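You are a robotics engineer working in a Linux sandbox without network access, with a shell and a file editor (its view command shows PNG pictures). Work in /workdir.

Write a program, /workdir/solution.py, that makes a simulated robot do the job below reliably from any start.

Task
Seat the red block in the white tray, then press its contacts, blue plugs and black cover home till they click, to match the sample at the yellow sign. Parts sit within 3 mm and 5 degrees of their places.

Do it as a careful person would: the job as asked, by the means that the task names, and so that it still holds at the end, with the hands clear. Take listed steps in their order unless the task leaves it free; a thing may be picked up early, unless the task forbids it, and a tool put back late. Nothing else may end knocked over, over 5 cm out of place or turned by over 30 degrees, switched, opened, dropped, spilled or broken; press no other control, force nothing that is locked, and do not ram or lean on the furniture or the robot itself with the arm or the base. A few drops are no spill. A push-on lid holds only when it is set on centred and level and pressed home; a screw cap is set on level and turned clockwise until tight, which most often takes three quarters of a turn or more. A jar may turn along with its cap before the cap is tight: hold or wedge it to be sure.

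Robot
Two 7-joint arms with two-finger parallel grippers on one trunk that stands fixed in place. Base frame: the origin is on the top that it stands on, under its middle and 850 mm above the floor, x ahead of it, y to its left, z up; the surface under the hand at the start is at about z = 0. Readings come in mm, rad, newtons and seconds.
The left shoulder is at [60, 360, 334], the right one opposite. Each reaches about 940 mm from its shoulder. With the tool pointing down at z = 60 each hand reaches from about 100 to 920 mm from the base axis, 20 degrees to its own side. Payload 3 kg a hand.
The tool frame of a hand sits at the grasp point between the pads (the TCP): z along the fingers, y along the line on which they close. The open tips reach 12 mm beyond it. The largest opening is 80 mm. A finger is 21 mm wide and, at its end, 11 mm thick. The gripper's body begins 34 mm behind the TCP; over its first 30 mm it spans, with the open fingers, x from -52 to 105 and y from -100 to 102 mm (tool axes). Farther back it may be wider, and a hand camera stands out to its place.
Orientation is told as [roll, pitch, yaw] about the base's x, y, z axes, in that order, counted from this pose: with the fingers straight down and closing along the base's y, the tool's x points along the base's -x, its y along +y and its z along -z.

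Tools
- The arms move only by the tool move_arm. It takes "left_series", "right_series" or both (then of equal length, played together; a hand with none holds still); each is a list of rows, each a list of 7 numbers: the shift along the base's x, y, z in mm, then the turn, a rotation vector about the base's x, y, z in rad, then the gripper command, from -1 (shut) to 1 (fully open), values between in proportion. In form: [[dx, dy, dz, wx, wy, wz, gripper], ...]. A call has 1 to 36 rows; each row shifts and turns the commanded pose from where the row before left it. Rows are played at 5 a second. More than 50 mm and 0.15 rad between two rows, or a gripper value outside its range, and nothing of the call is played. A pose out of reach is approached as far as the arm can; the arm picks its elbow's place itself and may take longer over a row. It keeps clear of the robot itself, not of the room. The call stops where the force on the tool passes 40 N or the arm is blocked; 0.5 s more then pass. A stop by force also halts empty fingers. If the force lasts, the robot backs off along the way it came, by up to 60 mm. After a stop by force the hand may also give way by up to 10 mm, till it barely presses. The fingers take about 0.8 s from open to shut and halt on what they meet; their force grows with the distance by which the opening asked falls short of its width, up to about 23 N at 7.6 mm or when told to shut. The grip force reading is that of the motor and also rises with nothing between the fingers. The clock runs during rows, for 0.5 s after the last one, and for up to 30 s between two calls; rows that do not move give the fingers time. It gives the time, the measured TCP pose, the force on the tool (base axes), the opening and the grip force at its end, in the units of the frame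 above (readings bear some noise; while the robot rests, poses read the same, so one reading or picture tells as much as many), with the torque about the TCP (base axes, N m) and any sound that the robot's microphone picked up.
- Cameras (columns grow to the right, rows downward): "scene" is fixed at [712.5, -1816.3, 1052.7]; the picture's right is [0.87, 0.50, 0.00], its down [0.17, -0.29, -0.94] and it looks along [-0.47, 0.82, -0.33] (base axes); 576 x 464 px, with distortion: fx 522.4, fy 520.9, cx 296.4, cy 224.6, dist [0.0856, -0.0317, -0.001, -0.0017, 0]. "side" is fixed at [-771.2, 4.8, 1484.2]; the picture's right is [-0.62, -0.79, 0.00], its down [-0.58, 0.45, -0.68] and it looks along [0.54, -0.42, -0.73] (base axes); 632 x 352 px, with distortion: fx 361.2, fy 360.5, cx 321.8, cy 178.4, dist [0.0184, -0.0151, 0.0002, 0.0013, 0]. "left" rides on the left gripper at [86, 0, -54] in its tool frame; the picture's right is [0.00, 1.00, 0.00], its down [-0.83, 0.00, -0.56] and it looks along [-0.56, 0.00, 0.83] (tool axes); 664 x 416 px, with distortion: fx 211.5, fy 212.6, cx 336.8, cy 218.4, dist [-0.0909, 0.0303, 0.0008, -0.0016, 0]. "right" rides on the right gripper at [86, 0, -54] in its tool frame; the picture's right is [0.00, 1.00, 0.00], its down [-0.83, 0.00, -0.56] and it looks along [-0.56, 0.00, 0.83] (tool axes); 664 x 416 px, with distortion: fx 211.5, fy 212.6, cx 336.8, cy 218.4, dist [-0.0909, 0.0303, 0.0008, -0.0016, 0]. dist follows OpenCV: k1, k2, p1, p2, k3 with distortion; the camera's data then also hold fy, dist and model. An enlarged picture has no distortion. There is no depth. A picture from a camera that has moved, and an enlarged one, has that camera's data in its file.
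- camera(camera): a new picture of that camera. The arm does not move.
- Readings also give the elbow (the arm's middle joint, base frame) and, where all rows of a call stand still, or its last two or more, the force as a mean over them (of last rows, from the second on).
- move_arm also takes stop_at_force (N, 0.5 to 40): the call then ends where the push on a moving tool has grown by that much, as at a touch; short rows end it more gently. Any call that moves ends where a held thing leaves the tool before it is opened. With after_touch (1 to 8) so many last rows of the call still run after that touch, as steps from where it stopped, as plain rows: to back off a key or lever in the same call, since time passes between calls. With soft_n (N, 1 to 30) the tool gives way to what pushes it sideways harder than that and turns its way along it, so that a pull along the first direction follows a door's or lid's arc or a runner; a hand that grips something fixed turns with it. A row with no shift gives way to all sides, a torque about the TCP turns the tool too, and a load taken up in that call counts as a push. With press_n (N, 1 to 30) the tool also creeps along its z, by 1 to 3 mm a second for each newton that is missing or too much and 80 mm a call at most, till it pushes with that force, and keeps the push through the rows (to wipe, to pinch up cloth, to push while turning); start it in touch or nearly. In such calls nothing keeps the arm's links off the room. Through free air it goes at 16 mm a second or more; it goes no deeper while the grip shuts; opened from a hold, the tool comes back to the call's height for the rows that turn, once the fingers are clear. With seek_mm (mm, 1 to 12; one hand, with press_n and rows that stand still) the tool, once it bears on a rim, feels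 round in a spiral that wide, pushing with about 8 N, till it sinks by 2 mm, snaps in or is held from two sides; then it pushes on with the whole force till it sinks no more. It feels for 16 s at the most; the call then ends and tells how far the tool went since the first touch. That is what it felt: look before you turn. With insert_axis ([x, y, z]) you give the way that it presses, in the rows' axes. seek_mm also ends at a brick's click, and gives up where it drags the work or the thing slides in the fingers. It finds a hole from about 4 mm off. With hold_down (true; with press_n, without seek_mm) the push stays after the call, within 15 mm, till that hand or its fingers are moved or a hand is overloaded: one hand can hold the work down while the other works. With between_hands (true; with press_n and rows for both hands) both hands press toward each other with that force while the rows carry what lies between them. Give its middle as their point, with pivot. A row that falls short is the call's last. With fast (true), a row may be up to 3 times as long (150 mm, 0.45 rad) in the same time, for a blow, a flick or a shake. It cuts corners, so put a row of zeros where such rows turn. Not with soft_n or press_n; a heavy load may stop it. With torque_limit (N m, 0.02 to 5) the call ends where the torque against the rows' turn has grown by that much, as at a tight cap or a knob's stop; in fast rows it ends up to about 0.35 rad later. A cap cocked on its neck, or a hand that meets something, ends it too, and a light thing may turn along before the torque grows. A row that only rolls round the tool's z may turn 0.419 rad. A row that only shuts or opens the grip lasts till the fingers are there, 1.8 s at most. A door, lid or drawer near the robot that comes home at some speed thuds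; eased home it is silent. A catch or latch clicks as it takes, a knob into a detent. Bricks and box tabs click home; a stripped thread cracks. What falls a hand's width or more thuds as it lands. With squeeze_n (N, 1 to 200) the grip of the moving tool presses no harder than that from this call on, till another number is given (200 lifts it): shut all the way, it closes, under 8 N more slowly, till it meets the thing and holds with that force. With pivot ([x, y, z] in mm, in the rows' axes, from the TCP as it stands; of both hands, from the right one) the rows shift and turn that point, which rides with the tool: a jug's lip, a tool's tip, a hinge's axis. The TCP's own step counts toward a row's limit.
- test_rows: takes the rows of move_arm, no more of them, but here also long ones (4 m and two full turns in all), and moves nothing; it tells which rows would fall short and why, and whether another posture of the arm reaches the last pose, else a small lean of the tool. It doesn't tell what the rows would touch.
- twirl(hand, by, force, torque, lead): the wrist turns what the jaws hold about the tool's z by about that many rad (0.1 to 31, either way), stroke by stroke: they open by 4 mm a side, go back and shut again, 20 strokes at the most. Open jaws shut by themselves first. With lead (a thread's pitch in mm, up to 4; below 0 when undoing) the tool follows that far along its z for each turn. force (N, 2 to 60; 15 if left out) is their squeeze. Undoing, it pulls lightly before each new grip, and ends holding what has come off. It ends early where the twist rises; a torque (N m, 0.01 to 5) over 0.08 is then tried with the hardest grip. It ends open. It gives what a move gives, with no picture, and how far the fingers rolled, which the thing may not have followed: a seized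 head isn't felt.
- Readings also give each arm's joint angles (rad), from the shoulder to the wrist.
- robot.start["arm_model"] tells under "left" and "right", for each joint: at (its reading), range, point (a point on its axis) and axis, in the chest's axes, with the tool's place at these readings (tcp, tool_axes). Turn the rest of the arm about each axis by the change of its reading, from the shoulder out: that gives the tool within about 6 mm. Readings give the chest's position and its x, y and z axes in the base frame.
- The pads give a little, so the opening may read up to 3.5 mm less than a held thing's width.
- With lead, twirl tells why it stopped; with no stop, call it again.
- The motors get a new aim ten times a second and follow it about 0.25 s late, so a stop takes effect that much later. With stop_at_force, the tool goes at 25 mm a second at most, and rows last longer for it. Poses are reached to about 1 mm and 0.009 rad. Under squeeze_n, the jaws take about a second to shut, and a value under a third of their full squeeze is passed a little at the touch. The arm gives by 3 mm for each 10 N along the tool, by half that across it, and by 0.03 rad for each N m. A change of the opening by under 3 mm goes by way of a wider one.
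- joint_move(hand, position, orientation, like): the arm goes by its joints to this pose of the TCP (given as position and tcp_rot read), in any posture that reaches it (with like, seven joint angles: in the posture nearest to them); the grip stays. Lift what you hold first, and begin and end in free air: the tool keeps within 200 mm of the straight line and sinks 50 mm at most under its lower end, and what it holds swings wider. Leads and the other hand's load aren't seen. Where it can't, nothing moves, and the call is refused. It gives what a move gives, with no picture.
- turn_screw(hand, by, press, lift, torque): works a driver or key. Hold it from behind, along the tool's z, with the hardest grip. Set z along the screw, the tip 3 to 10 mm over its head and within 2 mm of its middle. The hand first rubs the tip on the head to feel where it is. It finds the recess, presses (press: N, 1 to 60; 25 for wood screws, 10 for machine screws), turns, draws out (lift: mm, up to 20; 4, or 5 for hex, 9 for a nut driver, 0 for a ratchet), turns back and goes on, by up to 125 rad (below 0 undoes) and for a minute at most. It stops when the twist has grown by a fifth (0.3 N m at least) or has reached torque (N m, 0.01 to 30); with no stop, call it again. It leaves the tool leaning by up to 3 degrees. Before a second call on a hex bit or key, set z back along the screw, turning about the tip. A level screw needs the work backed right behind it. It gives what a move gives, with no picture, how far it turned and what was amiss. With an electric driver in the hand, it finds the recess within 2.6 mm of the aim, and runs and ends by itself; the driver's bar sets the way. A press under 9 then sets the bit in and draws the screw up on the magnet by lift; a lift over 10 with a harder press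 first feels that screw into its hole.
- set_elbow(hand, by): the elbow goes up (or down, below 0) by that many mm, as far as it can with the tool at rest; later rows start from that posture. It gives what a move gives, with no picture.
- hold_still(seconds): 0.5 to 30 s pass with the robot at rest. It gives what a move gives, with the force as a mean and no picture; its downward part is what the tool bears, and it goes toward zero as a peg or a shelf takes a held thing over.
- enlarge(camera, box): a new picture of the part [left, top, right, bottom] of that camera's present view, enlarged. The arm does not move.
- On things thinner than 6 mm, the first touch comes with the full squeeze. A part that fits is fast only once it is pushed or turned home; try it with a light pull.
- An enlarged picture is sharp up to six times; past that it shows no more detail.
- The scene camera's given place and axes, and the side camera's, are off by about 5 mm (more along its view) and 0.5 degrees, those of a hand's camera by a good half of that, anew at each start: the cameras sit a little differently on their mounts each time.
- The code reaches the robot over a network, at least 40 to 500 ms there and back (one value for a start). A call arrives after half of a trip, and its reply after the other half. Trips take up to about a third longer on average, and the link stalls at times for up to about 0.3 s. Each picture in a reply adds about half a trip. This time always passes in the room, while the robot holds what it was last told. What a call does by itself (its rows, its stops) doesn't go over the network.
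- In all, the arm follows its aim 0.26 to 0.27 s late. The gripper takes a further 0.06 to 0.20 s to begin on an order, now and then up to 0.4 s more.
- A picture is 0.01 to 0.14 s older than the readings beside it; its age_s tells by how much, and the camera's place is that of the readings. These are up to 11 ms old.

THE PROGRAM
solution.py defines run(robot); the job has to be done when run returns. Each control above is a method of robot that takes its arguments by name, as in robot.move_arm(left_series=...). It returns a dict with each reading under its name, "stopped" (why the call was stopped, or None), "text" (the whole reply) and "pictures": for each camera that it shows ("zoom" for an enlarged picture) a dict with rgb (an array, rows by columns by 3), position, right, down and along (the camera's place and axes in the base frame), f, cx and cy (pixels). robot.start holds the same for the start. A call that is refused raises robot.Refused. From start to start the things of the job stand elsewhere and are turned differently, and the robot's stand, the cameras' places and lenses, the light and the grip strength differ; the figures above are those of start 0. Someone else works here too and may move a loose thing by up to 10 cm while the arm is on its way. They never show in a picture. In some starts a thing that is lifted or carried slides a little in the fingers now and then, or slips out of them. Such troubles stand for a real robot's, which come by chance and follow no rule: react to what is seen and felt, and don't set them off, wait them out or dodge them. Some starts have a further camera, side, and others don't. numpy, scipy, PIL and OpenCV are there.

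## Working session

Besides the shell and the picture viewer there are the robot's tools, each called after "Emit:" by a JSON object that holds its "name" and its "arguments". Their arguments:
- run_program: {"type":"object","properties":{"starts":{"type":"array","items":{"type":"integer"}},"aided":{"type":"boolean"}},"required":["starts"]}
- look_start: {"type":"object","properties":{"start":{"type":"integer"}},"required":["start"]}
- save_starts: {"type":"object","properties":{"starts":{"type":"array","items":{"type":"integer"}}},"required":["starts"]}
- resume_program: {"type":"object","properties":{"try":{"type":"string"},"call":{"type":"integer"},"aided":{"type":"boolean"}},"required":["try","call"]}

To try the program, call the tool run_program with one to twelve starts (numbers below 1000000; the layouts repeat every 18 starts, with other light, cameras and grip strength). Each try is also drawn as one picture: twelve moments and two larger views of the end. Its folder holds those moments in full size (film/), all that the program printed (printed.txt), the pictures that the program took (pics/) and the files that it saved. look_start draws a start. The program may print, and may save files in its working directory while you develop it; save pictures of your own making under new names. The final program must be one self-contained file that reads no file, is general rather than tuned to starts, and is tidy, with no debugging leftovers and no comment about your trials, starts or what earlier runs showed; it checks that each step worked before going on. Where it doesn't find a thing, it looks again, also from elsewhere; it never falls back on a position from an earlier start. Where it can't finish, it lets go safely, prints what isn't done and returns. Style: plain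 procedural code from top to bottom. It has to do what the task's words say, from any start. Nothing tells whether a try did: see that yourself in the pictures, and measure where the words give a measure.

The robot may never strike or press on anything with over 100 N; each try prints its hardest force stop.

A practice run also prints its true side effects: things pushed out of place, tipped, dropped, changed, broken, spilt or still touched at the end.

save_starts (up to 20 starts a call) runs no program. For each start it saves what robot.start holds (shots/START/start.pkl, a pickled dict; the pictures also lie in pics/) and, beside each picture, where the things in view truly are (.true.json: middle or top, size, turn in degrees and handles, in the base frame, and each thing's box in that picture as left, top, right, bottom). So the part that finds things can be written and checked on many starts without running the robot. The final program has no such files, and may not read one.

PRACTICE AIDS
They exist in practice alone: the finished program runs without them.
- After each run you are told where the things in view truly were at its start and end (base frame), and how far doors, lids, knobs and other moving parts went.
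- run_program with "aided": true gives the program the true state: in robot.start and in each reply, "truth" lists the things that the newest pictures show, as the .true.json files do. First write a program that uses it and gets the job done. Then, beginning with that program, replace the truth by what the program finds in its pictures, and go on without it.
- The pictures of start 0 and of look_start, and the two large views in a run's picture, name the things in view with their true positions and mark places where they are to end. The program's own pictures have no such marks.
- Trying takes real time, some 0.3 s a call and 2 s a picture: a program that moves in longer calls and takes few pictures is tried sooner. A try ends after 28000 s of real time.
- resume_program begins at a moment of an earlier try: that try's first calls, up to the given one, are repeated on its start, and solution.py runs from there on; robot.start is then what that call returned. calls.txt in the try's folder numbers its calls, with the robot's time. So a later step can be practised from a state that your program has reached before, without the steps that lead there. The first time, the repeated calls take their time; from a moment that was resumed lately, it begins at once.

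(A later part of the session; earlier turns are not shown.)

```bash
cd /workdir && cat src/f_skills.py
```

```text
# ---------------------------------------------------------------- picking up

def tip_depth(pitch):
    """How far below the TCP the lowest corner of the fingers lies."""
    return 12.0 * np.cos(np.radians(pitch)) + 10.5 * abs(np.sin(np.radians(pitch)))


def upright(pose, point, share=1.0):
    """The pose after it has been turned about one of its points towards the vertical."""
    rotation = blend(pose, (pose[0], swing(pose[1][:, 2], EZ) @ pose[1]), share)[1]
    return place(pose, point) - rotation @ point, rotation


def part_grasps(name, pose):
    """Ways to grip the block or the cover by its long sides, as (cost, tool pose, opening)."""
    shares = (0, 0.5, 1) if tilt(pose) > 4 else (0,)
    for share, lift, yaw, x, pitch, opening in itertools.product(
            shares, (0, 4.5), (0, 180), (0, -12, 12, -24, 24, -33, 33, -42, 42), (0, -15, 15, -28, 28), (68, 58)):
        frame = upright(pose, np.array([x, 0, 17.0]), share)
        tool = compose(frame, tool_at((x, 0, FINGERTIPS_AT[name] + lift + tip_depth(pitch)), yaw, pitch))
        askew = abs(90 - angle_between(tool[1][:, 1], pose[1][:, 2]))
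        if askew < 13 and angle_between(tool[1][:, 2], -pose[1][:, 2]) < 30:
            yield abs(x) / 8 + max(pitch / 3, -pitch / 5) + (opening < 60) + 3 * share + lift / 2 + askew / 5, tool, opening


def pin_grasps(kind, pose):
    """Ways to grip a lying pin by its shank or a standing one by its head, as (cost, tool pose, opening)."""
    if tilt(pose) > 45:
        spot = place(pose, [0, 0, 3.0])
        for opening, lift in itertools.product((24, 16, 11), (0, 1.5, 3, 4.5)):
            tool = tool_at([*spot[:2], max(13.3, spot[2] + 7 + lift)], heading(pose[1][:, 2]))
            yield 8 - opening / 3 + 2 * lift, tool, opening
        return
    frame = pose if tilt(pose) > 3 else upright(pose, np.array([0, 0, 26.0]))
    for yaw, pitch, opening in itertools.product(range(0, 360, 15), (0, -12, 12, -24, 24, -36, 36, -44, 44), (22, 14)):
        tool = compose(frame, tool_at((0, 0, FINGERTIPS_AT[kind] + tip_depth(pitch)), yaw, pitch))
        yield abs(pitch) / 8 + 1.5 * (opening < 20), tool, opening


def pinches(kind, pose):
    """Ways to get some hold on a lying pin, across it or by both ends, as (cost, tool pose, opening)."""
    spot, outline = middle(kind, pose), edge_points(thing_boxes(kind, pose), 2.0)
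    for yaw, aside in itertools.product(range(0, 360, 15), (0, -0.5, 0.5, -1, 1)):
        tool = tool_at([*spot[:2], max(13.3, spot[2] + 7)], heading(pose[1][:, 2]) + yaw)
        tool = shifted(tool, aside * (6 + 7 * np.cos(np.radians(yaw)) ** 2) * tool[1][:, 0])
        x, y, _ = np.abs(local(tool, outline)).T
        yield 2 * abs(aside) + 2 * abs(np.sin(np.radians(2 * yaw))), tool, 2 * round(y[x < 12].max()) + 6


def easy_to_take(cell, name, pose):
    """Whether there would be room for a plain grip on the block or the cover if it lay at this pose."""
    options = [(cost, hand, tool, opening) for cost, tool, opening in part_grasps(name, pose) if cost < 5 for hand in SHOULDER]
    return any(ranked(cell, options, cell.parts[name]))


def seating_cost(cell, hand, held):
    """The cost of bringing a thing that is held like this to the handiest of the seats that it is meant for."""
    if held[1][2, 2] > -0.5:
        hand, held = OTHER[hand], inverse(tool_at(34 * EZ, 0))
    tools = sorted((compose(seat, inverse(held)) for seat in cell.seats), key=lambda tool: effort(hand, tool))
    least = next((effort(hand, tool) for tool in tools if gap(PALM, tool, boxes_of(seated_pins(cell))) > 1.5), 1.0)
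    return 3 * least ** 4 + 50 * (least > 0.97)


def repeats(cell, hand, tool):
    """How often a grip like this one has been tried before."""
    return sum(other == hand and np.linalg.norm(pose[0] - tool[0]) < 15 and np.abs(pose[1] - tool[1]).max() < 0.3
               for other, pose in cell.grips)


def hover_over(cell, name, pose, grasps, later_cost=lambda hand, tool: 0.0):
    """Brings the handiest hand just above a thing, and gives that hand and its pose for one of these grasps."""
    options = [(cost + 4 * repeats(cell, hand, tool), hand, tool, opening)
               for cost, tool, opening in grasps for hand in SHOULDER]
    for hand, tool, opening in ranked(cell, options, pose, 0.8, later_cost):
        use_hand(cell, hand)
        cell.opening[hand] = opening
        back = -tool[1][:, 2] if name in SIZE else EZ if tilt(pose) > 45 else pose[1][:, 2]
        if travel(cell, hand, at_height(shifted(tool, 29 * back), HOVER_HEIGHT), [tool]):
            cell.grips.append((hand, tool))
            return hand, tool
    raise NoRoom("there was no room to take it")


def open_spot(cell, hand, near):
    """A roomy place in the work area that this hand reaches with ease, not far from the given one."""
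    spots = place(cell.area, [[x, y, 0] for x in range(-140, 41, 15) for y in range(-240, 241, 15)])
    tall = boxes_of([("sample", cell.parts["sample"])] + seated_pins(cell)) + trunk_boxes()
    room = np.minimum(distance_to(obstacles(cell), spots), 0.45 * distance_to(tall, spots)).clip(0, 55)
    awkward = [effort(hand, tool_at(spot, heading(spot - SHOULDER[hand]) + EASY_YAW[hand])) > 0.85 for spot in spots]
    return spots[np.argmax(room - np.linalg.norm(spots - near, axis=1) / 20 - 50 * np.array(awkward))]


def lift_out(cell, kind, pose):
    """Carries a lying pin, held in any way, to where there is room for a proper grip."""
    hand, tool = hover_over(cell, kind, pose, pinches(kind, pose))
    cell.pins, cell.lost = [pin for pin in cell.pins if pin[1] is not pose], pose[0]
    if lower(cell, hand, tool, 8.0, 4.0) > 3 or set_fingers(cell, hand, 0.0) < 3:
        raise Trouble("the fingers got no hold on it")
    cell.load[hand] = SimpleNamespace(name=kind, pose=compose(inverse(tool_pose(cell, hand)), pose),
                                      width=cell.now[hand + "_width"], home=open_spot(cell, hand, pose[0]))
    put_down(cell, hand)


def drag_out(cell, name, pose):
    """Slides the block or the cover under the shut fingers to where there is room to grip it."""
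    shape, others = shape_of(thing_boxes(name, ORIGIN), 6.0), obstacles(cell, pose, SURE)
    least, outermost = min(gap(shape, pose, others), 4.0) - 1.0, max(local(cell.area, pose[0])[0], 60.0)
    ways = [length * turn(angle) @ EX for length in (30, 60, 90) for angle in range(0, 360, 20)]
    ways = [way for way in ways if local(cell.area, pose[0] + way)[0] < outermost and in_bounds(cell, pose[0] + way)
            and all(gap(shape, shifted(pose, share * way), others) > least for share in np.linspace(0.1, 1, 10))]
    ways.sort(key=lambda way: np.linalg.norm(way) / 3 - gap(shape, shifted(pose, way), others))
    way = next((way for way in ways if easy_to_take(cell, name, shifted(pose, way))), None)
    if way is None:
        raise NoRoom("there is no room to move it")
    top = place(pose, [0, 0, SIZE[name][2]])
    hand, tool = hover_over(cell, name, pose, [(0.0, tool_at(top + 12 * EZ, yaw), 0) for yaw in range(0, 360, 15)],
                            lambda hand, tool: 50 * (gap(PALM, shifted(tool, way), obstacles(cell)) < 3))
    lower(cell, hand, shifted(tool, -3 * EZ), 4.0, 4.0)
    nudge(cell, hand, way, 6.0, press_n=5.0)
    nudge(cell, hand, 35 * EZ)
    cell.parts[name] = shifted(pose, way)


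def take(cell, name, pose, pics):
    """Grips a thing that these pictures show, after a last look at it, and gives the hand that holds it.

    If there is no room for that, the thing is brought into the open for the next attempt.
    """
    try:
        hand, tool = hover_over(cell, name, pose, (pin_grasps if name in PIN_LENGTH else part_grasps)(name, pose),
                                lambda hand, tool: seating_cost(cell, hand, compose(inverse(tool), pose)))
    except NoRoom:
        if name not in PIN_LENGTH:
            drag_out(cell, name, pose)
        elif tilt(pose) > 45:
            lift_out(cell, name, pose)
        raise
    cell.pins = [pin for pin in cell.pins if pin[1] is not pose]
    cell.parts.pop(name, None)
    model, bodies = model_of(name), thing_boxes(name, pose)
    last = photograph(cell, hand, np.concatenate([corners(body, 8.0) for body in bodies]))
    found = fit(pics + [last], model, pose, (1.5, 1.5, 1, 2, 2, 0.01 if name in PIN_LENGTH else 2), (1.5, 1, 0.7))
    offset = max(ground_grid((0, 0), 2.5, 0.5, 0.0).reshape(-1, 3), key=lambda by: quality([last], model, shifted(found, by)))
    if quality([last], model, shifted(found, offset)) < 0.28:
        cell.lost = pose[0]
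        raise Trouble("it is no longer where it was")
    found = shifted(found, (offset @ tool[1][:, 1]) * tool[1][:, 1])
    tool = shifted(tool, (middle(name, found) - middle(name, pose)) * [1, 1, 0])
    move(cell, hand, tool, 8.0, stop_at_force=4.0)
    if tool_pose(cell, hand)[0][2] > tool[0][2] + 3:
        cell.lost = pose[0]
        raise Trouble("the fingers did not get down to it")
    if name in PIN_LENGTH and tilt(found) < 3:
        found = upright(found, np.array([0, 0, 21.0]))
    close_on(cell, hand, name, found, found[0])
    cell.searches = 0
    return hand


def close_on(cell, hand, name, pose, home):
    """Shuts the fingers on a thing and notes how the pads have lined it up between them."""
    position, rotation = compose(inverse(tool_pose(cell, hand)), pose)
    if name in PIN_LENGTH:
        side = unit(EY - rotation[1, 2] * rotation[:, 2])
        rotation = np.stack([np.cross(side, rotation[:, 2]), side, rotation[:, 2]], axis=1)
        width = 2 * (SHANK_RADIUS if rotation[2, 2] > -0.5 else PIN_RADIUS[name])
    else:
        width = SIZE[name][1]
    opening, measured = cell.opening[hand], set_fingers(cell, hand, 0.0)
    if not width - 3.5 < measured < width + 1.5:
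        set_fingers(cell, hand, opening)
        cell.lost = home
        raise Trouble("the fingers did not close on it")
    lined = swing(rotation[:, 1], np.sign(rotation[1, 1]) * EY)
    held = lined @ position * [1, 0, 1], lined @ rotation
    cell.load[hand] = SimpleNamespace(name=name, pose=held, width=measured, home=home)


def release(cell, hand, by):
    set_fingers(cell, hand, cell.load.pop(hand).width + by)


def fetch_part(cell, name):
    """Finds and grips the block or the cover, and gives the hand that holds it."""
    for _ in range(6):
        if name not in cell.parts:
            search(cell)
            continue
        expected = cell.parts[name]
        pics = inspect(cell, place(expected, [0, 0, SIZE[name][2] + 2]), around(expected, 72, 62, 0, 40))
        spread = (5, 5, 0.5, 0.01, 0.01, 5) if tilt(expected) < 1 and abs(expected[0][2]) < 3 else (5, 5, 3, 4, 4, 5)
        pose = best_part(pics, name, [expected], spread, ()) if pics else None
        if pose is None:
            cell.lost = cell.parts.pop(name)[0]
        else:
            cell.parts[name] = pose
            note_pins(cell, pics, pose[0], 62, 8, SURE)
            return take(cell, name, pose, pics)
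    raise Trouble("it was not found")


def appeal(cell, pin, kind):
    """How worthwhile it is to go and look at this possible pin."""
    return min(pin[2], 0.55) * 0.6 ** visits(pin, cell.in_vain) * (1.0 if pin[0] == kind else 0.3)


def fetch_pin(cell, kind):
    """Finds and grips a loose pin of this kind, and gives the hand that holds it."""
    while True:
        choice = [pin for pin in cell.pins if appeal(cell, pin, kind) > (0.22 if cell.searches < 3 else 0.15)]
        if not choice or cell.lost is not None:
            search(cell)
            continue
        spot = middle(*max(choice, key=lambda pin: appeal(cell, pin, kind) * 0.8 ** visits(pin, cell.tried))[:2])
        cell.tried.append(spot)
        pics = inspect(cell, spot, around((spot, np.eye(3)), 42, 42, -spot[2], 46 - spot[2]))
        if pics:
            note_pins(cell, pics, spot, 40, 6, SURE)
            for name, pose, _ in cell.pins:
                if name == kind and np.linalg.norm(middle(kind, pose) - spot) < 25:
                    return take(cell, kind, pose, pics)
        cell.in_vain.append(spot)


def measure_load(cell, hand):
    """Measures how the block or the cover has slid and turned between the pads, if its top is in good view."""
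    load = cell.load[hand]
    model, top = model_of(load.name), SIZE[load.name][2]
    pic = dict(photograph(cell, hand, around(load_pose(cell, hand), 58, 27, top - 12, top)), load=[])
    held, grip, best = compose(pic["tool"], load.pose), inverse(load.pose)[0], 0.5
    for x, z, angle in sorted(itertools.product((0, -4, 4), (0, -3, -6, -9, -12, 3), range(-18, 19, 6)), key=np.linalg.norm):
        pose = compose(held, (grip - turn(0, angle) @ grip + [x, 0, z], turn(0, angle)))
        pose = fit([pic], model, pose, (2, 0.7, 3, 1, 4, 1), (2, 1.5, 1, 0.6, 0.4))
        score = quality([pic], model, pose) * (local(pose, pic["pose"][0])[2] > top + 30)
        if score > best:
            best, load.pose = score, compose(inverse(pic["tool"]), pose)
        if best > 0.65:
            break


def hand_over(cell, giver):
    """The hand that has taken a lying pin by its shank offers its head to the other hand."""
    taker, load, side = OTHER[giver], cell.load[giver], 1 if giver == "right" else -1
    if taker not in cell.correction:
        use_hand(cell, taker)
    rest(cell, taker)
    if not travel(cell, giver, tool_at(MEETING, 90 * side, -45)):
        raise Trouble("the hands could not meet")
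    pin, facing = load_pose(cell, giver), tool_at(MEETING, -90 * side, -45)[1]
    cell.opening[taker] = 22.0

    def grip_pose(back):
        return place(pin, [0, 0, FINGERTIPS_AT[load.name] + 12 + back]), swing(-facing[:, 2], pin[1][:, 2]) @ facing

    if not travel(cell, taker, grip_pose(130), [grip_pose(0)]):
        raise Trouble("the hands could not meet")
    pics = []
    for back, aside in ((70, 50), (45, 0)):
        move(cell, taker, shifted(grip_pose(back), aside * EX))
        pics.append(photograph(cell, taker, around(pin, 25, 25, -5, 50)))
    screens = finger_boxes(tool_pose(cell, giver), load.width)
    pin = fit(pics, model_of(load.name), pin, (3, 3, 3, 6, 6, 0.01), (4, 3, 2, 1, 0.7), screens)
    try:
        if move(cell, taker, grip_pose(0), 8.0, stop_at_force=4.0):
            raise Trouble("the hands touched each other")
        close_on(cell, taker, load.name, pin, load.home)
    except Trouble:
        move(cell, taker, grip_pose(130))
        raise
    release(cell, giver, 12.0)
    nudge(cell, giver, -90 * tool_pose(cell, giver)[1][:, 2])
    use_hand(cell, taker)
    return taker


# ---------------------------------------------------------------- assembling

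def holder(cell):
    return next(iter(cell.load), None)


def aim(cell, hand, target):
    """The tool pose that brings the load to the target pose."""
    return compose(target, inverse(cell.load[hand].pose))


def lower(cell, hand, goal, step, force):
    """Lowers the tool towards the goal till it meets this force, and gives the height that is left."""
    move(cell, hand, shifted(goal, -0.4 * force * EZ * (force > 5)), step, stop_at_force=force)
    return tool_pose(cell, hand)[0][2] - goal[0][2]


def refit_base(cell, pic, name):
    """Measures the tray, or the block in it, once more."""
    screens, model = boxes_of(seated_pins(cell)), model_of(name)
    pose = fit([pic], model, cell.parts[name], (3, 3, 0.1, 0.01, 0.01, 2), (2.5, 1.5, 1, 0.6, 0.5), screens)
    if quality([pic], model, pose, screens) > 0.4:
        note_part(cell, name, pose)
    elif not cell.base_doubted:
        cell.base_doubted = True
        survey(cell)
        raise Trouble("the tray is no longer where it was")
    cell.base_doubted = False


def aim_for(cell, pose, yaws):
    """Notes the seats that the next load is meant for: this pose, turned by any of these angles."""
    cell.seats = [compose(pose, flat_pose(0, 0, 0, yaw)) for yaw in yaws]


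def bring_over(cell, hand, base, height):
    """Carries the block or the cover over its seat, measures both, and gives the pose of the seat."""
    use_hand(cell, hand)
    outline = model_of(base)(cell.parts[base], None)[0]
    options = [(0.0, hand, aim(cell, hand, shifted(seat, 9 * EZ)), 58) for seat in cell.seats]
    for _, tool, _ in ranked(cell, options, cell.parts[base], -1.0):
        looks = [shifted(tool, turn(angle) @ [aside, 0, 60]) for aside in (30, 55, 80, 105) for angle in range(0, 360, 30)]
        looks.sort(key=lambda pose: -min(0.8, in_sight(cell, hand, pose, outline).mean()) + 0.2 * strain(hand, pose) ** 4
                   + np.linalg.norm(pose[0] - tool[0]) / 1000)
        if any(travel(cell, hand, pose, [shifted(tool, 40 * EZ), tool]) for pose in looks[:12]):
            break
    else:
        put_down(cell, hand)
        raise Trouble("its seat is out of reach with this grip")
    yaw = 180 * (compose(tool, cell.load[hand].pose)[1][:, 0] @ cell.parts[base][1][:, 0] < 0)
    refit_base(cell, photograph(cell, hand, around(cell.parts[base], 76, 48, 24, 24)), base)
    seat = compose(cell.parts[base], flat_pose(0, 0, height, yaw))
    if not travel(cell, hand, aim(cell, hand, shifted(seat, 50 * EZ))):
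        raise Trouble("the hand did not get there")
    measure_load(cell, hand)
    return seat


def feel_in(cell, hand, width, force):
    """Feels round for the opening with the load bearing on its rim, and pushes the load in."""
    play(cell, hand, [cell.aimed[hand]] * 2, press_n=force, seek_mm=width, insert_axis=[0.0, 0.0, -1.0])


def height_over(cell, hand, pose):
    return load_pose(cell, hand)[0][2] - pose[0][2]


def seat_block(cell):
    """Sets the block into the tray's pocket, key dot to key dot, and checks that it sits flat."""
    aim_for(cell, shifted(cell.parts["tray"], POCKET_FLOOR * EZ), [0])
    hand = holder(cell) or fetch_part(cell, "block")
    cell.vacated.append(cell.load[hand].home)
    seat = bring_over(cell, hand, "tray", POCKET_FLOOR)
    lower(cell, hand, aim(cell, hand, shifted(seat, 13 * EZ)), 8.0, 5.0)
    if all(lower(cell, hand, aim(cell, hand, seat), 2.0, force) > 3.5 for force in (7.0, 9.0)):
        feel_in(cell, hand, 3.0, 6.0)
    if height_over(cell, hand, seat) > 3.5:
        raise Trouble("it did not go into the pocket")
    left_at = cell.parts["block"] = load_pose(cell, hand)
    release(cell, hand, 9.0)
    pics = inspect(cell, place(left_at, [0, 0, 26]), around(left_at, 80, 56, 9, 24))
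    guesses = [left_at, seat] + [pose for _, pose in part_guesses(pics, "block", seat, 80, 2)] if pics else []
    found = best_part(pics, "block", guesses, (3, 3, 3, 3, 3, 3), ())
    if found is None or np.abs(place(found, HOLES) - place(seat, HOLES))[:, 2].max() > 2.5:
        cell.lost = cell.parts.pop("block")[0]
        raise Trouble("it does not sit flat in the tray")
    cell.joined = True
    note_part(cell, "block", flat_pose(*found[0][:2], seat[0][2], heading(found[1][:, 0])))


def clear_cover(cell):
    """Moves the cover to the place that the block has left, if it lies on something or pins would bar taking it later."""
    later = SimpleNamespace(**dict(vars(cell), seated=dict(enumerate(cell.pattern))))
    if not holder(cell):
        if "cover" not in cell.parts:
            search(cell)
        pose = cell.parts.get("cover")
        if pose is None or pose[0][2] < 2.5 and easy_to_take(SimpleNamespace(**dict(vars(later), pins=[])), "cover", pose):
            return
    aim_for(cell, flat_pose(*cell.vacated[0][:2], 0, 0), range(0, 360, 45))
    hand = holder(cell) or fetch_part(cell, "cover")
    cover, options = shape_of(thing_boxes("cover", ORIGIN), 6.0), []
    for x, y, yaw in itertools.product((0, -15, 15), (0, -15, 15), range(0, 360, 15)):
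        goal = flat_pose(*cell.vacated[0][:2] + [x, y], 0, yaw)
        room = gap(cover, goal, obstacles(cell))
        if room > 5:
            options.append((np.hypot(x, y) / 10 + max(0, 25 - room) / 4, hand, aim(cell, hand, goal), 68))
    found = any(travel(cell, hand, shifted(tool, 45 * EZ), [tool]) for _, tool, _ in ranked(later, options, None))
    if found:
        cell.parts["cover"] = set_down(cell, hand)
    else:
        put_down(cell, hand)


def line_up_pin(cell, hand, hole):
    """Brings the pin over its hole, measures the block, and gives the tool's pose with the pin seated."""
    use_hand(cell, hand)
    aim_for(cell, hole_pose(cell, hole, -SHANK), range(0, 360, 15))
    options = [(0.0, hand, aim(cell, hand, seat), 13) for seat in cell.seats]
    choices = ranked(cell, options, cell.parts["block"], -1.5)
    if not any(travel(cell, hand, shifted(tool, 56 * EZ), [tool]) for _, tool, _ in choices):
        put_down(cell, hand)
        raise Trouble("its hole is out of reach with this grip")
    refit_base(cell, photograph(cell, hand, around(cell.parts["block"], 56, 29, 24, 24)), "block")
    return aim(cell, hand, (hole_pose(cell, hole, -SHANK)[0], upright(load_pose(cell, hand), np.zeros(3))[1]))


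def press(cell, hand, top, opening, force):
    """Presses down with the fingertips at this pose, and gives the height at which they came to rest above it."""
    cell.opening[hand] = opening
    for tool in sorted((compose(top, tool_at(12 * EZ, yaw)) for yaw in (0, 180)), key=lambda pose: strain(hand, pose)):
        if travel(cell, hand, shifted(tool, 25 * EZ), [tool]):
            height = lower(cell, hand, tool, 2.0, force)
            nudge(cell, hand, 35 * EZ)
            return height
    raise Trouble("it is out of reach for pressing")


def seat_pin(cell, hole, kind):
    """Pushes a pin of this kind into this hole of the block till it clicks."""
    if hole in cell.seated:
        return press_pin(cell, cell.hand, hole)
    aim_for(cell, hole_pose(cell, hole, -SHANK), range(0, 360, 45))
    hand = holder(cell) or fetch_pin(cell, kind)
    if cell.load[hand].pose[1][2, 2] > -0.5:
        hand = hand_over(cell, hand)
    tool, clicks = line_up_pin(cell, hand, hole), cell.clicks
    lower(cell, hand, shifted(tool, 22 * EZ), 8.0, 4.0)
    left = lower(cell, hand, shifted(tool, 9 * EZ), 2.0, 7.0) + 9
    if cell.clicks == clicks and left > SHANK - 3:
        feel_in(cell, hand, 5.0, 12.0)
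        tool = cell.aimed[hand][0] * [1, 1, 0] + tool[0] * EZ, tool[1]
        left = cell.aimed[hand][0][2] - tool[0][2]
    if cell.clicks == clicks and left < SHANK - 3:
        left = lower(cell, hand, shifted(tool, -2 * EZ), 2.5, 16.0)
    if cell.clicks == clicks and left > 10:
        nudge(cell, hand, 40 * EZ)
        cell.misses += 1
        if cell.misses % 2 == 0:
            put_down(cell, hand)
        raise Trouble("it did not go into its hole")
    release(cell, hand, 6.0)
    cell.seated[hole] = kind
    nudge(cell, hand, 40 * EZ)
    if cell.clicks == clicks:
        press_pin(cell, hand, hole)


def press_pin(cell, hand, hole):
    """Presses a pin that is in its hole home with the shut fingers."""
    clicks = cell.clicks
    head = hole_pose(cell, hole, PIN_LENGTH[cell.seated[hole]] - SHANK)
    height = press(cell, hand, head, 0.0, 22.0)
    if height < -4:
        del cell.seated[hole]
        cell.lost = head[0]
        raise Trouble("it is not in its hole")
    if cell.clicks == clicks and height > 1.2:
        raise Trouble("it did not click home")


def seat_cover(cell):
    """Lays the cover over the pins, presses it home and checks that it sits flat."""
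    if not cell.covered:
        aim_for(cell, shifted(cell.parts["tray"], COVER_SEAT * EZ), [0, 180])
        hand = holder(cell) or fetch_part(cell, "cover")
        seat = bring_over(cell, hand, "block", COVER_SEAT - POCKET_FLOOR)
        lower(cell, hand, aim(cell, hand, shifted(seat, 40 * EZ)), 8.0, 5.0)
        if all(lower(cell, hand, aim(cell, hand, shifted(seat, 10 * EZ)), 2.5, force) > 7 for force in (4.0, 9.0)):
            nudge(cell, hand, 30 * EZ)
            raise Trouble("it did not go over the pins")
        release(cell, hand, 9.0)
        cell.parts["cover"], cell.covered = seat, True
        nudge(cell, hand, 35 * EZ)
    seat, clicks = cell.parts["cover"], cell.clicks
    for x in (0, -30, 30):
        height = press(cell, cell.hand, compose(seat, flat_pose(x, 0, SIZE["cover"][2], 0)), 38.0, 30.0)
        if cell.clicks > clicks and height < 1.5:
            break
    pics = inspect(cell, place(seat, [0, 0, 22]), around(seat, 76, 48, -4, 37))
    found = best_part(pics, "cover", [seat], (3, 3, 3, 3, 3, 3), boxes_of(seated_pins(cell))) if pics else None
    if found is None or np.abs(place(found, HOLES) - place(seat, HOLES)).max() > 2.0:
        raise Trouble("it does not sit flat on the block")


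def set_down(cell, hand):
    """Lowers the load till it touches, lets it go and gives its pose."""
    nudge(cell, hand, -(load_pose(cell, hand)[0][2] + 2) * EZ, 3.0, stop_at_force=3.5)
    pose = load_pose(cell, hand)
    release(cell, hand, 12.0)
    return pose


def put_down(cell, hand):
    """Sets the load down where it was taken from, or else where the hand is."""
    load, pose = cell.load[hand], load_pose(cell, hand)
    if load.pose[1][2, 2] > -0.5:
        goal = tool_at([*load.home[:2], HOVER_HEIGHT], heading(load.home - SHOULDER[hand]) + EASY_YAW[hand])
    else:
        goal = aim(cell, hand, (load.home + 15 * EZ, upright(pose, np.zeros(3))[1]))
    travel(cell, hand, goal)
    cell.lost = set_down(cell, hand)[0]


# ---------------------------------------------------------------- the job

def attempt(cell, what, step, *arguments):
    """Runs a step and tells whether it worked."""
    try:
        step(cell, *arguments)
        return True
    except (Trouble, cell.robot.Refused, LookupError, ValueError, cv2.error) as trouble:
        print(f"{what}: {trouble}")
        return False


def persist(cell, what, step, *arguments):
    """Tries a step till it works, a few times at the most, and tells whether it did. The hands end empty."""
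    done = any(attempt(cell, what, step, *arguments) for _ in range(6))
    for hand in list(cell.load):
        attempt(cell, "letting go", put_down, hand)
    return done


def make_room(cell):
    """The job goes on even if the cover could not be moved aside."""
    persist(cell, "moving the cover aside", clear_cover)


def run(robot):
    cell = SimpleNamespace(
        # the robot and its cameras
        robot=robot, now={}, aimed={}, opening={hand: 80.0 for hand in SHOULDER}, hand="right", load={}, clicks=0,
        mount={}, photos={hand: 0 for hand in SHOULDER}, correction={},
        # what has been seen
        area=None, outskirts=[], parts={}, pins=[], pattern=[], lost=None, base_doubted=False,
        # what has been attempted
        surveys=0, searches=0, tried=[], in_vain=[], grips=[], misses=0,
        # how far the job has come
        seats=[], vacated=[], joined=False, seated={}, covered=False)
    note(cell, robot.start)
    for hand in SHOULDER:
        cell.aimed[hand] = tool_pose(cell, hand)
        note_mount(cell, hand, robot.start["pictures"][hand])
    undone = ["the whole job"]
    if all(persist(cell, "looking", step) for step in (get_bearings, survey, read_sample)):
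        pins = [(f"{kind} pin {hole + 1}", seat_pin, hole, kind) for hole, kind in enumerate(cell.pattern)]
        stages = [[("block", seat_block)], [("room for the cover", make_room)], [pin for pin in pins if pin[3] != "blue"],
                  [pin for pin in pins if pin[3] == "blue"], [("cover", seat_cover)]]
        for stage in stages:
            for _ in range(2):
                stage[:] = [step for step in stage if not persist(cell, *step)]
            if stage:
                break
        undone = [step[0] for stage in stages for step in stage]
    for hand in SHOULDER:
        persist(cell, "clearing the hands", rest, hand)
    print("Not done: " + ", ".join(undone) if undone else "Done.")
```

```bash
cd /workdir && cat src/a_head.py src/d_motion.py
```

```text
"""Assemble the connector: block into the tray, then contacts, plugs and cover, as in the sample.

Units are mm and degrees. A pose is a pair (position, rotation matrix). A box is a pair
(pose, half sizes). Things are found by matching their edges in the hand cameras' pictures.
"""
import contextlib
import heapq
import itertools
import re
from types import SimpleNamespace

import cv2
import numpy as np
from scipy import fft, ndimage
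from scipy.optimize import least_squares
from scipy.spatial.transform import Rotation

EX, EY, EZ = np.eye(3)
ORIGIN = (np.zeros(3), np.eye(3))
TABLE = ((np.array([0.0, 0.0, -25.0]), np.eye(3)), np.array([2000.0, 2000.0, 25.0]))
CLUTTER = ((np.array([0.0, 0.0, 19.0]), np.eye(3)), TABLE[1])
BOX_SIGNS = np.array([[x, y, z] for x in (-1, 1) for y in (-1, 1) for z in (-1, 1)])
BOX_EDGES = [(a, a | bit) for a in range(8) for bit in (1, 2, 4) if not a & bit]
TOOL_DOWN = np.diag([-1.0, 1.0, -1.0])
SHOULDER = {"left": np.array([60.0, 360.0, 334.0]), "right": np.array([60.0, -360.0, 334.0])}
EASY_YAW = {"left": -45.0, "right": 45.0}
OTHER = {"left": "right", "right": "left"}
REST = {"left": (565.0, 565.0, 420.0), "right": (565.0, -565.0, 420.0)}
MEETING = (460.0, 0.0, 230.0)
PALM_BALLS = np.array([[0, 53, -80.0], [0, -53, -80.0], [0, 0, -105.0]])
BALL_RADIUS = 57.5
HOVER_HEIGHT = 62.0
SURE, CERTAIN = 0.33, 0.43

# The parts, each in its own frame: origin under its middle, yellow key dot towards -x, -y.
SIZE = {"tray": (140, 84, 24), "sample": (140, 84, 24), "block": (104, 50, 24),
        "cover": (111, 50, 20), "rack": (256, 30, 20)}
HOLES = np.array([[x, y, 24.0] for y in (-12.5, 12.5) for x in (-37.5, -12.5, 12.5, 37.5)])
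TRAY_MARKS = np.array([[-58, -32, 24.0], [-61, 33, 24.15], [61, 33, 24.15], [61, -33, 24.15]])
KEY_DOT = {"tray": TRAY_MARKS[0], "sample": TRAY_MARKS[0], "block": np.array([-45.6, -17.0, 24.0])}
RACK_HOLES = np.array([[x, 0, 4.0] for x in range(-112, 113, 32)])
FEET_IN_HOLES = {"rack": RACK_HOLES, "block": HOLES - 15 * EZ, "cover": HOLES - 20 * EZ, "tray": HOLES[:0]}
POCKET_FLOOR = 15.0
COVER_SEAT = 30.0
TIP_RADIUS, SHANK, SHANK_RADIUS, COLLAR_TOP, COLLAR_RADIUS = 2.5, 16.0, 3.4, 18.6, 5.9
PIN_LENGTH = {"silver": 42.0, "gold": 42.0, "blue": 38.0}
PIN_RADIUS = {"silver": 4.0, "gold": 3.0, "blue": 4.0}
FINGERTIPS_AT = {"block": 10.5, "cover": 5.0, "silver": 22.0, "gold": 22.0, "blue": 21.5}


# ---------------------------------------------------------------- geometry

def unit(v):
    return v / np.maximum(np.linalg.norm(v, axis=-1, keepdims=True), 1e-9)


def turn(yaw, pitch=0.0):
    return Rotation.from_euler("ZY", [yaw, pitch], degrees=True).as_matrix()


def heading(v):
    return np.degrees(np.arctan2(v[1], v[0]))


def wrap(angle):
    return (angle + 180.0) % 360.0 - 180.0


def angle_between(a, b):
    return np.degrees(np.arccos(np.clip(unit(a) @ unit(b), -1, 1)))


def swing(a, b):
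    """The smallest rotation that takes the direction a to b."""
    return Rotation.from_rotvec(unit(np.cross(a, b)) * angle_between(a, b), degrees=True).as_matrix()


def flat_pose(x, y, z, yaw):
    return np.array([x, y, z], float), turn(yaw)


def place(pose, points):
    return np.asarray(points, float) @ pose[1].T + pose[0]


def local(pose, points):
    return (np.asarray(points, float) - pose[0]) @ pose[1]


def compose(a, b):
    return place(a, b[0]), a[1] @ b[1]


def inverse(pose):
    return -pose[0] @ pose[1], pose[1].T


def shifted(pose, by):
    return pose[0] + by, pose[1]


def blend(a, b, share):
    by = Rotation.from_matrix(b[1] @ a[1].T).as_rotvec()
    return a[0] + share * (b[0] - a[0]), Rotation.from_rotvec(share * by).as_matrix() @ a[1]


def tilt(pose):
    return angle_between(pose[1][:, 2], EZ)


def box(pose, low, high):
    low, high = np.array(low, float), np.array(high, float)
    return (place(pose, (low + high) / 2), pose[1]), (high - low) / 2


def corners(body, margin=0.0):
    return place(body[0], BOX_SIGNS * (body[1] + margin))


def distance_to(bodies, points):
    """The distance of each point from the nearest box, below zero inside one."""
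    nearest = np.full(np.shape(points)[:-1], np.inf)
    for pose, half in bodies:
        out = np.abs(local(pose, points)) - half
        gap = np.linalg.norm(np.maximum(out, 0), axis=-1) + np.minimum(out.max(-1), 0)
        nearest = np.minimum(nearest, gap)
    return nearest


def blocked(bodies, eye, points):
    """Tells for each point whether a box lies between it and the eye."""
    ways = (points - eye).reshape(-1, 3).T
    hit = np.zeros(ways.shape[1], bool)
    for pose, half in bodies:
        start, way = local(pose, eye), pose[1].T @ ways + 1e-9
        a, b = (-half - start)[:, None] / way, (half - start)[:, None] / way
        enter, leave = np.minimum(a, b).max(0), np.maximum(a, b).min(0)
        hit |= (enter < leave) & (enter < 1) & (leave > 0)
    return hit.reshape(points.shape[:-1])


def finger_boxes(tool, opening):
    bodies = []
    for side in (-1, 1):
        for inner, outer, front, back in ((0, 11.5, 12, -9), (6, 18, -9, -16), (6, 26, -16, -36)):
            y = sorted([side * (opening / 2 + inner), side * (opening / 2 + outer)])
            bodies.append(box(tool, (-10.5, y[0], back), (10.5, y[1], front)))
    return bodies


def palm_boxes(tool):
    return [box(tool, (low, -side, back), (high, side, front)) for low, high, side, back, front in (
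        (-32, 32, 104, -104, -33), (-53, 110, 19, -104, -43), (-50, 50, 50, -200, -102), (-75, 0, 75, -145, -104))]


def trunk_boxes():
    return [box(ORIGIN, (-60, -60, 0), (60, 60, 330))] + [
        box((SHOULDER[hand] * [1, 1, 0], np.eye(3)), (-150, -75, 0), (72, 75, 140)) for hand in SHOULDER]


def sign_boxes(sample_pose):
    return [box(sample_pose, (-67, 42, 0), (67, 46, 125))]


def thing_boxes(name, pose):
    if name in PIN_LENGTH:
        top = PIN_LENGTH[name]
        return [box(pose, (-r, -r, low), (r, r, high)) for r, low, high in (
            (3.0, 0, SHANK), (5.2, SHANK, COLLAR_TOP), (0.87 * PIN_RADIUS[name], COLLAR_TOP, top - 2), (1.5, top - 2, top))]
    x, y, z = SIZE[name]
    bodies = [box(pose, (-x / 2, -y / 2, 0), (x / 2, y / 2, z))]
    if name == "sample":
        bodies += [box(pose, (-56, -25, 0), (56, 25, 50)), box(pose, (-42, -17, 0), (42, 17, 65))] + sign_boxes(pose)
    return bodies


def boxes_of(things):
    return [body for name, pose in things for body in thing_boxes(name, pose)]


def edge_points(bodies, spacing):
    points = []
    for body in bodies:
        ends = corners(body)
        for a, b in BOX_EDGES:
            points.append(np.linspace(ends[a], ends[b], 2 + int(np.linalg.norm(ends[b] - ends[a]) / spacing)))
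    return np.concatenate(points)


def shape_of(bodies, spacing, balls=PALM_BALLS[:0]):
    """Boxes and balls, ready for measuring gaps: the boxes, and points with their radii."""
    points = edge_points(bodies, spacing)
    return bodies, np.vstack([points, balls]), np.r_[np.zeros(len(points)), np.full(len(balls), BALL_RADIUS)]


PALM = shape_of(palm_boxes(ORIGIN), 8.0, PALM_BALLS)


def gap(shape, pose, obstacles):
    """The least distance between the obstacles and a shape that is given in the frame of this pose."""
    bodies, points, radii = shape[0], place(pose, shape[1]), shape[2]
    low, high = (points - radii[:, None]).min(0) - 40, (points + radii[:, None]).max(0) + 40
    near = [b for b in obstacles if (np.abs(b[0][0] - (low + high) / 2) < (high - low) / 2 + np.abs(b[0][1]) @ b[1]).all()]
    if not near:
        return 40.0
    tips = local(pose, np.concatenate([corners(b) for b in near]))
    return min(40.0, (distance_to(near, points) - radii).min(), distance_to(bodies, tips).min())


# ---------------------------------------------------------------- moving

class Trouble(Exception):
    """A step did not work out."""


class NoRoom(Trouble):
    """The hand cannot get at a thing."""


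def note(cell, reply):
    cell.now.update({key: value for key, value in reply.items() if key != "pictures"})
    cell.clicks += reply["text"].count("snap")
    return reply


def tool_pose(cell, hand):
    rotation = Rotation.from_euler("xyz", cell.now[hand + "_tcp_rot"]).as_matrix() @ TOOL_DOWN
    return np.array(cell.now[hand + "_position"], float), rotation


def tool_at(position, yaw, pitch=0.0):
    return np.array(position, float), turn(yaw, pitch) @ TOOL_DOWN


def at_height(pose, z):
    return shifted(pose, max(z - pose[0][2], 0.0) * EZ)


def to_polar(hand, pose):
    """A tool pose as seen from the shoulder: radius, bearing, height, lean (two numbers), twist of the wrist."""
    way = pose[0] - SHOULDER[hand]
    rotation = turn(-heading(way)) @ pose[1] @ TOOL_DOWN
    lean = swing(EZ, rotation[:, 2])
    twist = wrap(heading((lean.T @ rotation)[:, 0]) - EASY_YAW[hand])
    lean_x, lean_y, _ = Rotation.from_matrix(lean).as_rotvec(degrees=True)
    return np.array([np.hypot(*way[:2]), heading(way), way[2], lean_x, lean_y, twist])


def from_polar(hand, polar):
    radius, bearing, height, lean_x, lean_y, twist = polar
    lean = Rotation.from_rotvec([lean_x, lean_y, 0], degrees=True).as_matrix()
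    return (SHOULDER[hand] + turn(bearing) @ [radius, 0, height],
            turn(bearing) @ lean @ turn(twist + EASY_YAW[hand]) @ TOOL_DOWN)


def strain(hand, pose):
    """How near a pose is to the limits of the elbow and the wrist; above 1 it is beyond them."""
    _, bearing, _, lean_x, _, twist = polar = to_polar(hand, pose)
    inward = from_polar(hand, np.r_[polar[:5], -EASY_YAW[hand]])[1][:, 0]
    wrist = pose[0] - 210 * pose[1][:, 2] + 88 * inward
    stretch = np.linalg.norm(wrist - SHOULDER[hand])
    return max(abs(stretch - 450) / 245, (abs(twist) + 0.5 * abs(lean_x)) / 155)


def glide(hand, start, goal, step=44.0):
    """The poses after the start on the way to the goal, on an arc about the shoulder."""
    a, b = to_polar(hand, start), to_polar(hand, goal)
    by = b - a
    length = np.linalg.norm([by[0], np.radians(by[1]) * max(a[0], b[0]), by[2]])
    swept = np.hypot(by[1] + by[5], np.hypot(by[3], by[4]) + 0.5 * abs(by[1]) * (np.abs([a[3:5], b[3:5]]).max() > 5))
    count = int(np.ceil(max(length / step, swept / 7.5, 1e-3)))
    return [from_polar(hand, a + t * by) for t in np.linspace(0, 1, count + 1)[1:]]


def rows_for(cell, hand, poses):
    grip = cell.opening[hand] / 40.0 - 1.0
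    return [[*map(float, b[0] - a[0]), *map(float, Rotation.from_matrix(b[1] @ a[1].T).as_rotvec()), float(grip)]
            for a, b in zip([cell.aimed[hand]] + poses, poses)]


def play(cell, hand, poses, **options):
    """Moves through these poses, checks that the load is still held, and tells whether the move was stopped."""
    rows = rows_for(cell, hand, poses)
    for first in range(0, len(rows), 36):
        stopped = note(cell, cell.robot.move_arm(**{hand + "_series": rows[first:first + 36]}, **options))["stopped"]
        if stopped:
            break
    tool = tool_pose(cell, hand)
    missed = np.linalg.norm(tool[0] - poses[-1][0]) > 4 or angle_between(tool[1][:, 0], poses[-1][1][:, 0]) > 2
    cell.aimed[hand] = tool if stopped or missed or "press_n" in options else blend(poses[-1], tool, 0.4)
    if hand in cell.load and cell.now[hand + "_width"] < cell.load[hand].width - 2.5:
        cell.lost = load_pose(cell, hand)[0]
        del cell.load[hand]
        raise Trouble("it slipped out of the fingers")
    return bool(stopped)


def move(cell, hand, goal, step=44.0, **options):
    return play(cell, hand, glide(hand, cell.aimed[hand], goal, step), **options)


def nudge(cell, hand, by, step=44.0, **options):
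    return move(cell, hand, shifted(cell.aimed[hand], by), step, **options)


def set_fingers(cell, hand, opening):
    cell.opening[hand] = min(opening, 80.0)
    play(cell, hand, [cell.aimed[hand]])
    return cell.now[hand + "_width"]


def load_pose(cell, hand):
    return compose(tool_pose(cell, hand), cell.load[hand].pose)


def obstacles(cell, but=None, least=0.15):
    """The boxes of all things but one; the lower the least quality, the more of the doubtful ones are among them."""
    things = list(cell.parts.items()) + [pin[:2] for pin in cell.pins if pin[2] > least] + seated_pins(cell)
    return boxes_of([thing for thing in things if thing[1] is not but]) + cell.outskirts * (least < SURE)


def seated_pins(cell):
    return [(kind, hole_pose(cell, hole, -SHANK)) for hole, kind in cell.seated.items()]


def hole_pose(cell, hole, height):
    return compose(cell.parts["block"], (HOLES[hole] + height * EZ, np.eye(3)))


def load_boxes(cell, hand, tool):
    return thing_boxes(cell.load[hand].name, compose(tool, cell.load[hand].pose)) if hand in cell.load else []


def hand_shape(cell, hand):
    bodies = finger_boxes(ORIGIN, max(cell.opening[hand], cell.now[hand + "_width"])) + palm_boxes(ORIGIN)
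    load = load_boxes(cell, hand, ORIGIN)
    return shape_of(bodies + load + [(shifted(pose, 8 * EZ), half) for pose, half in load], 12.0, PALM_BALLS)


def route(cell, hand, goal):
    """The lowest way up, across and down to the goal that keeps the hand and its load clear of all things."""
    start, shape = cell.aimed[hand], hand_shape(cell, hand)
    things = obstacles(cell) + [CLUTTER]
    for z in np.arange(min(start[0][2], goal[0][2]), 450, 8.0):
        up, over = at_height(start, z), at_height(goal, z)
        if all(gap(shape, pose, things) > 12 for pose in [up] + glide(hand, up, over, 16.0)[::-1]):
            break
    poses = glide(hand, start, up) + [up] if up[0][2] > start[0][2] else []
    poses += glide(hand, up, over)
    return poses + [over] + glide(hand, over, goal) if over[0][2] > goal[0][2] else poses


def way_to(cell, hand, goal, then=()):
    """The route to the goal, or None unless it and the poses that are to follow are in reach.

    A shortfall on leaving the present place does not count, since every route begins like that.
    """
    if max(strain(hand, pose) for pose in (goal, *then)) > 1:
        return None
    poses = route(cell, hand, goal)
    trial = poses + [pose for a, b in zip((goal, *then), then) for pose in glide(hand, a, b)]
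    rows = rows_for(cell, hand, trial[::-1][::len(trial) // 36 + 1][::-1])
    short = re.search(r"fall short\D*([\d, ]*)", cell.robot.test_rows(**{hand + "_series": rows})["text"])
    return poses if not short or len(poses) > 3 and short[1].strip() in ("1", "2", "1, 2") else None


def raise_elbow(cell, hand, allowed):
    """Brings the elbow back up when it has swung out to one side by more than is allowed."""
    side = unit(np.cross(EZ, place(tool_pose(cell, hand), -210 * EZ) - SHOULDER[hand]))
    if abs((cell.now[hand + "_elbow"] - SHOULDER[hand]) @ side) > allowed:
        note(cell, cell.robot.set_elbow(hand=hand, by=150))


def unwind(cell, hand):
    """Brings an arm back to its plain posture when its upper arm has wound round its own axis."""
    joints, side = cell.now[hand + "_joint angles"], -np.sign(SHOULDER[hand][1])
    if abs(joints[2]) < 1.2:
        return
    move(cell, hand, at_height(cell.aimed[hand], 240.0))
    _, bearing, _, _, _, twist = np.radians(to_polar(hand, tool_pose(cell, hand)))
    plain = [side * bearing, joints[1] * np.cos(joints[2]), 0, joints[3], 0, joints[5], -side * twist - np.pi / 4]
    with contextlib.suppress(cell.robot.Refused):
        note(cell, cell.robot.joint_move(hand=hand, position=list(cell.now[hand + "_position"]),
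                                         orientation=list(cell.now[hand + "_tcp_rot"]), like=list(map(float, plain))))
    cell.aimed[hand] = tool_pose(cell, hand)


def travel(cell, hand, goal, then=()):
    """Goes to the goal if it can, and tells whether it did."""
    poses = way_to(cell, hand, goal, then)
    if poses is None:
        return False
    shape, things = hand_shape(cell, hand), obstacles(cell)
    tight = len(poses) > 1 and gap(shape, goal, things) < 10
    while tight and len(poses) > 1 and gap(shape, poses[-1], things) < 10:
        del poses[-1]
    if play(cell, hand, poses) or tight and move(cell, hand, goal, 8.0, stop_at_force=6.0):
        raise Trouble("the arm was stopped on its way")
    raise_elbow(cell, hand, 120)
    return np.linalg.norm(tool_pose(cell, hand)[0] - goal[0]) < 15


def rest(cell, hand):
    """Takes the hand out of the way, to where the upper arm stands upright and the elbow stays clear of the room."""
    goal = tool_at(REST[hand], heading(REST[hand] - SHOULDER[hand]) + EASY_YAW[hand])
    if np.linalg.norm(tool_pose(cell, hand)[0] - goal[0]) > 40:
        raise_elbow(cell, hand, 50)
        if play(cell, hand, route(cell, hand, goal)):
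            raise Trouble("the arm was stopped on its way")


def effort(hand, pose):
    """The strain at a pose and on the way down to it."""
    return max(strain(hand, pose), strain(hand, at_height(pose, 115.0)))


def ranked(cell, options, touching, room=0.8, later_cost=lambda hand, pose: 0.0):
    """Of the options (cost, hand, tool pose, opening), those with room for the hand, the best first."""
    queue, fingers = [], {}
    firm, sure = (obstacles(cell, touching, least) + [TABLE] for least in (1.0, SURE))
    possible = obstacles(cell, touching)
    for index, (cost, hand, pose, opening) in enumerate(options):
        turning = abs(to_polar(hand, pose)[5] - to_polar(hand, tool_pose(cell, hand))[5])
        load, crossing = effort(hand, pose), max(0, 270 - np.linalg.norm((pose[0] - SHOULDER[OTHER[hand]])[:2]))
        if load < 1:
            cost += 3 * load ** 4 + turning / 120 + crossing / 15 + 3 * (hand != cell.hand)
            heapq.heappush(queue, (cost, index, False))
    refused = []
    while queue:
        cost, index, measured = heapq.heappop(queue)
        _, hand, pose, opening = options[index]
        if not measured:
            if opening not in fingers:
                fingers[opening] = shape_of(finger_boxes(ORIGIN, opening), 4.0)
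            if gap(PALM, pose, firm) > 1.5 and gap(PALM, pose, sure) > -3 and gap(fingers[opening], pose, sure) > room:
                tips, body = gap(fingers[opening], pose, possible), gap(PALM, pose, possible)
                cost += 0.6 * max(0, 8 - tips) + 0.3 * max(0, 12 - body) + 4 * (min(tips, body) < room)
                heapq.heappush(queue, (cost + later_cost(hand, pose), index, True))
        elif not any(other == hand and np.abs(pose[1] - rotation).max() < 0.19 for other, rotation in refused):
            yield hand, pose, opening
            refused.append((hand, pose[1]))
```

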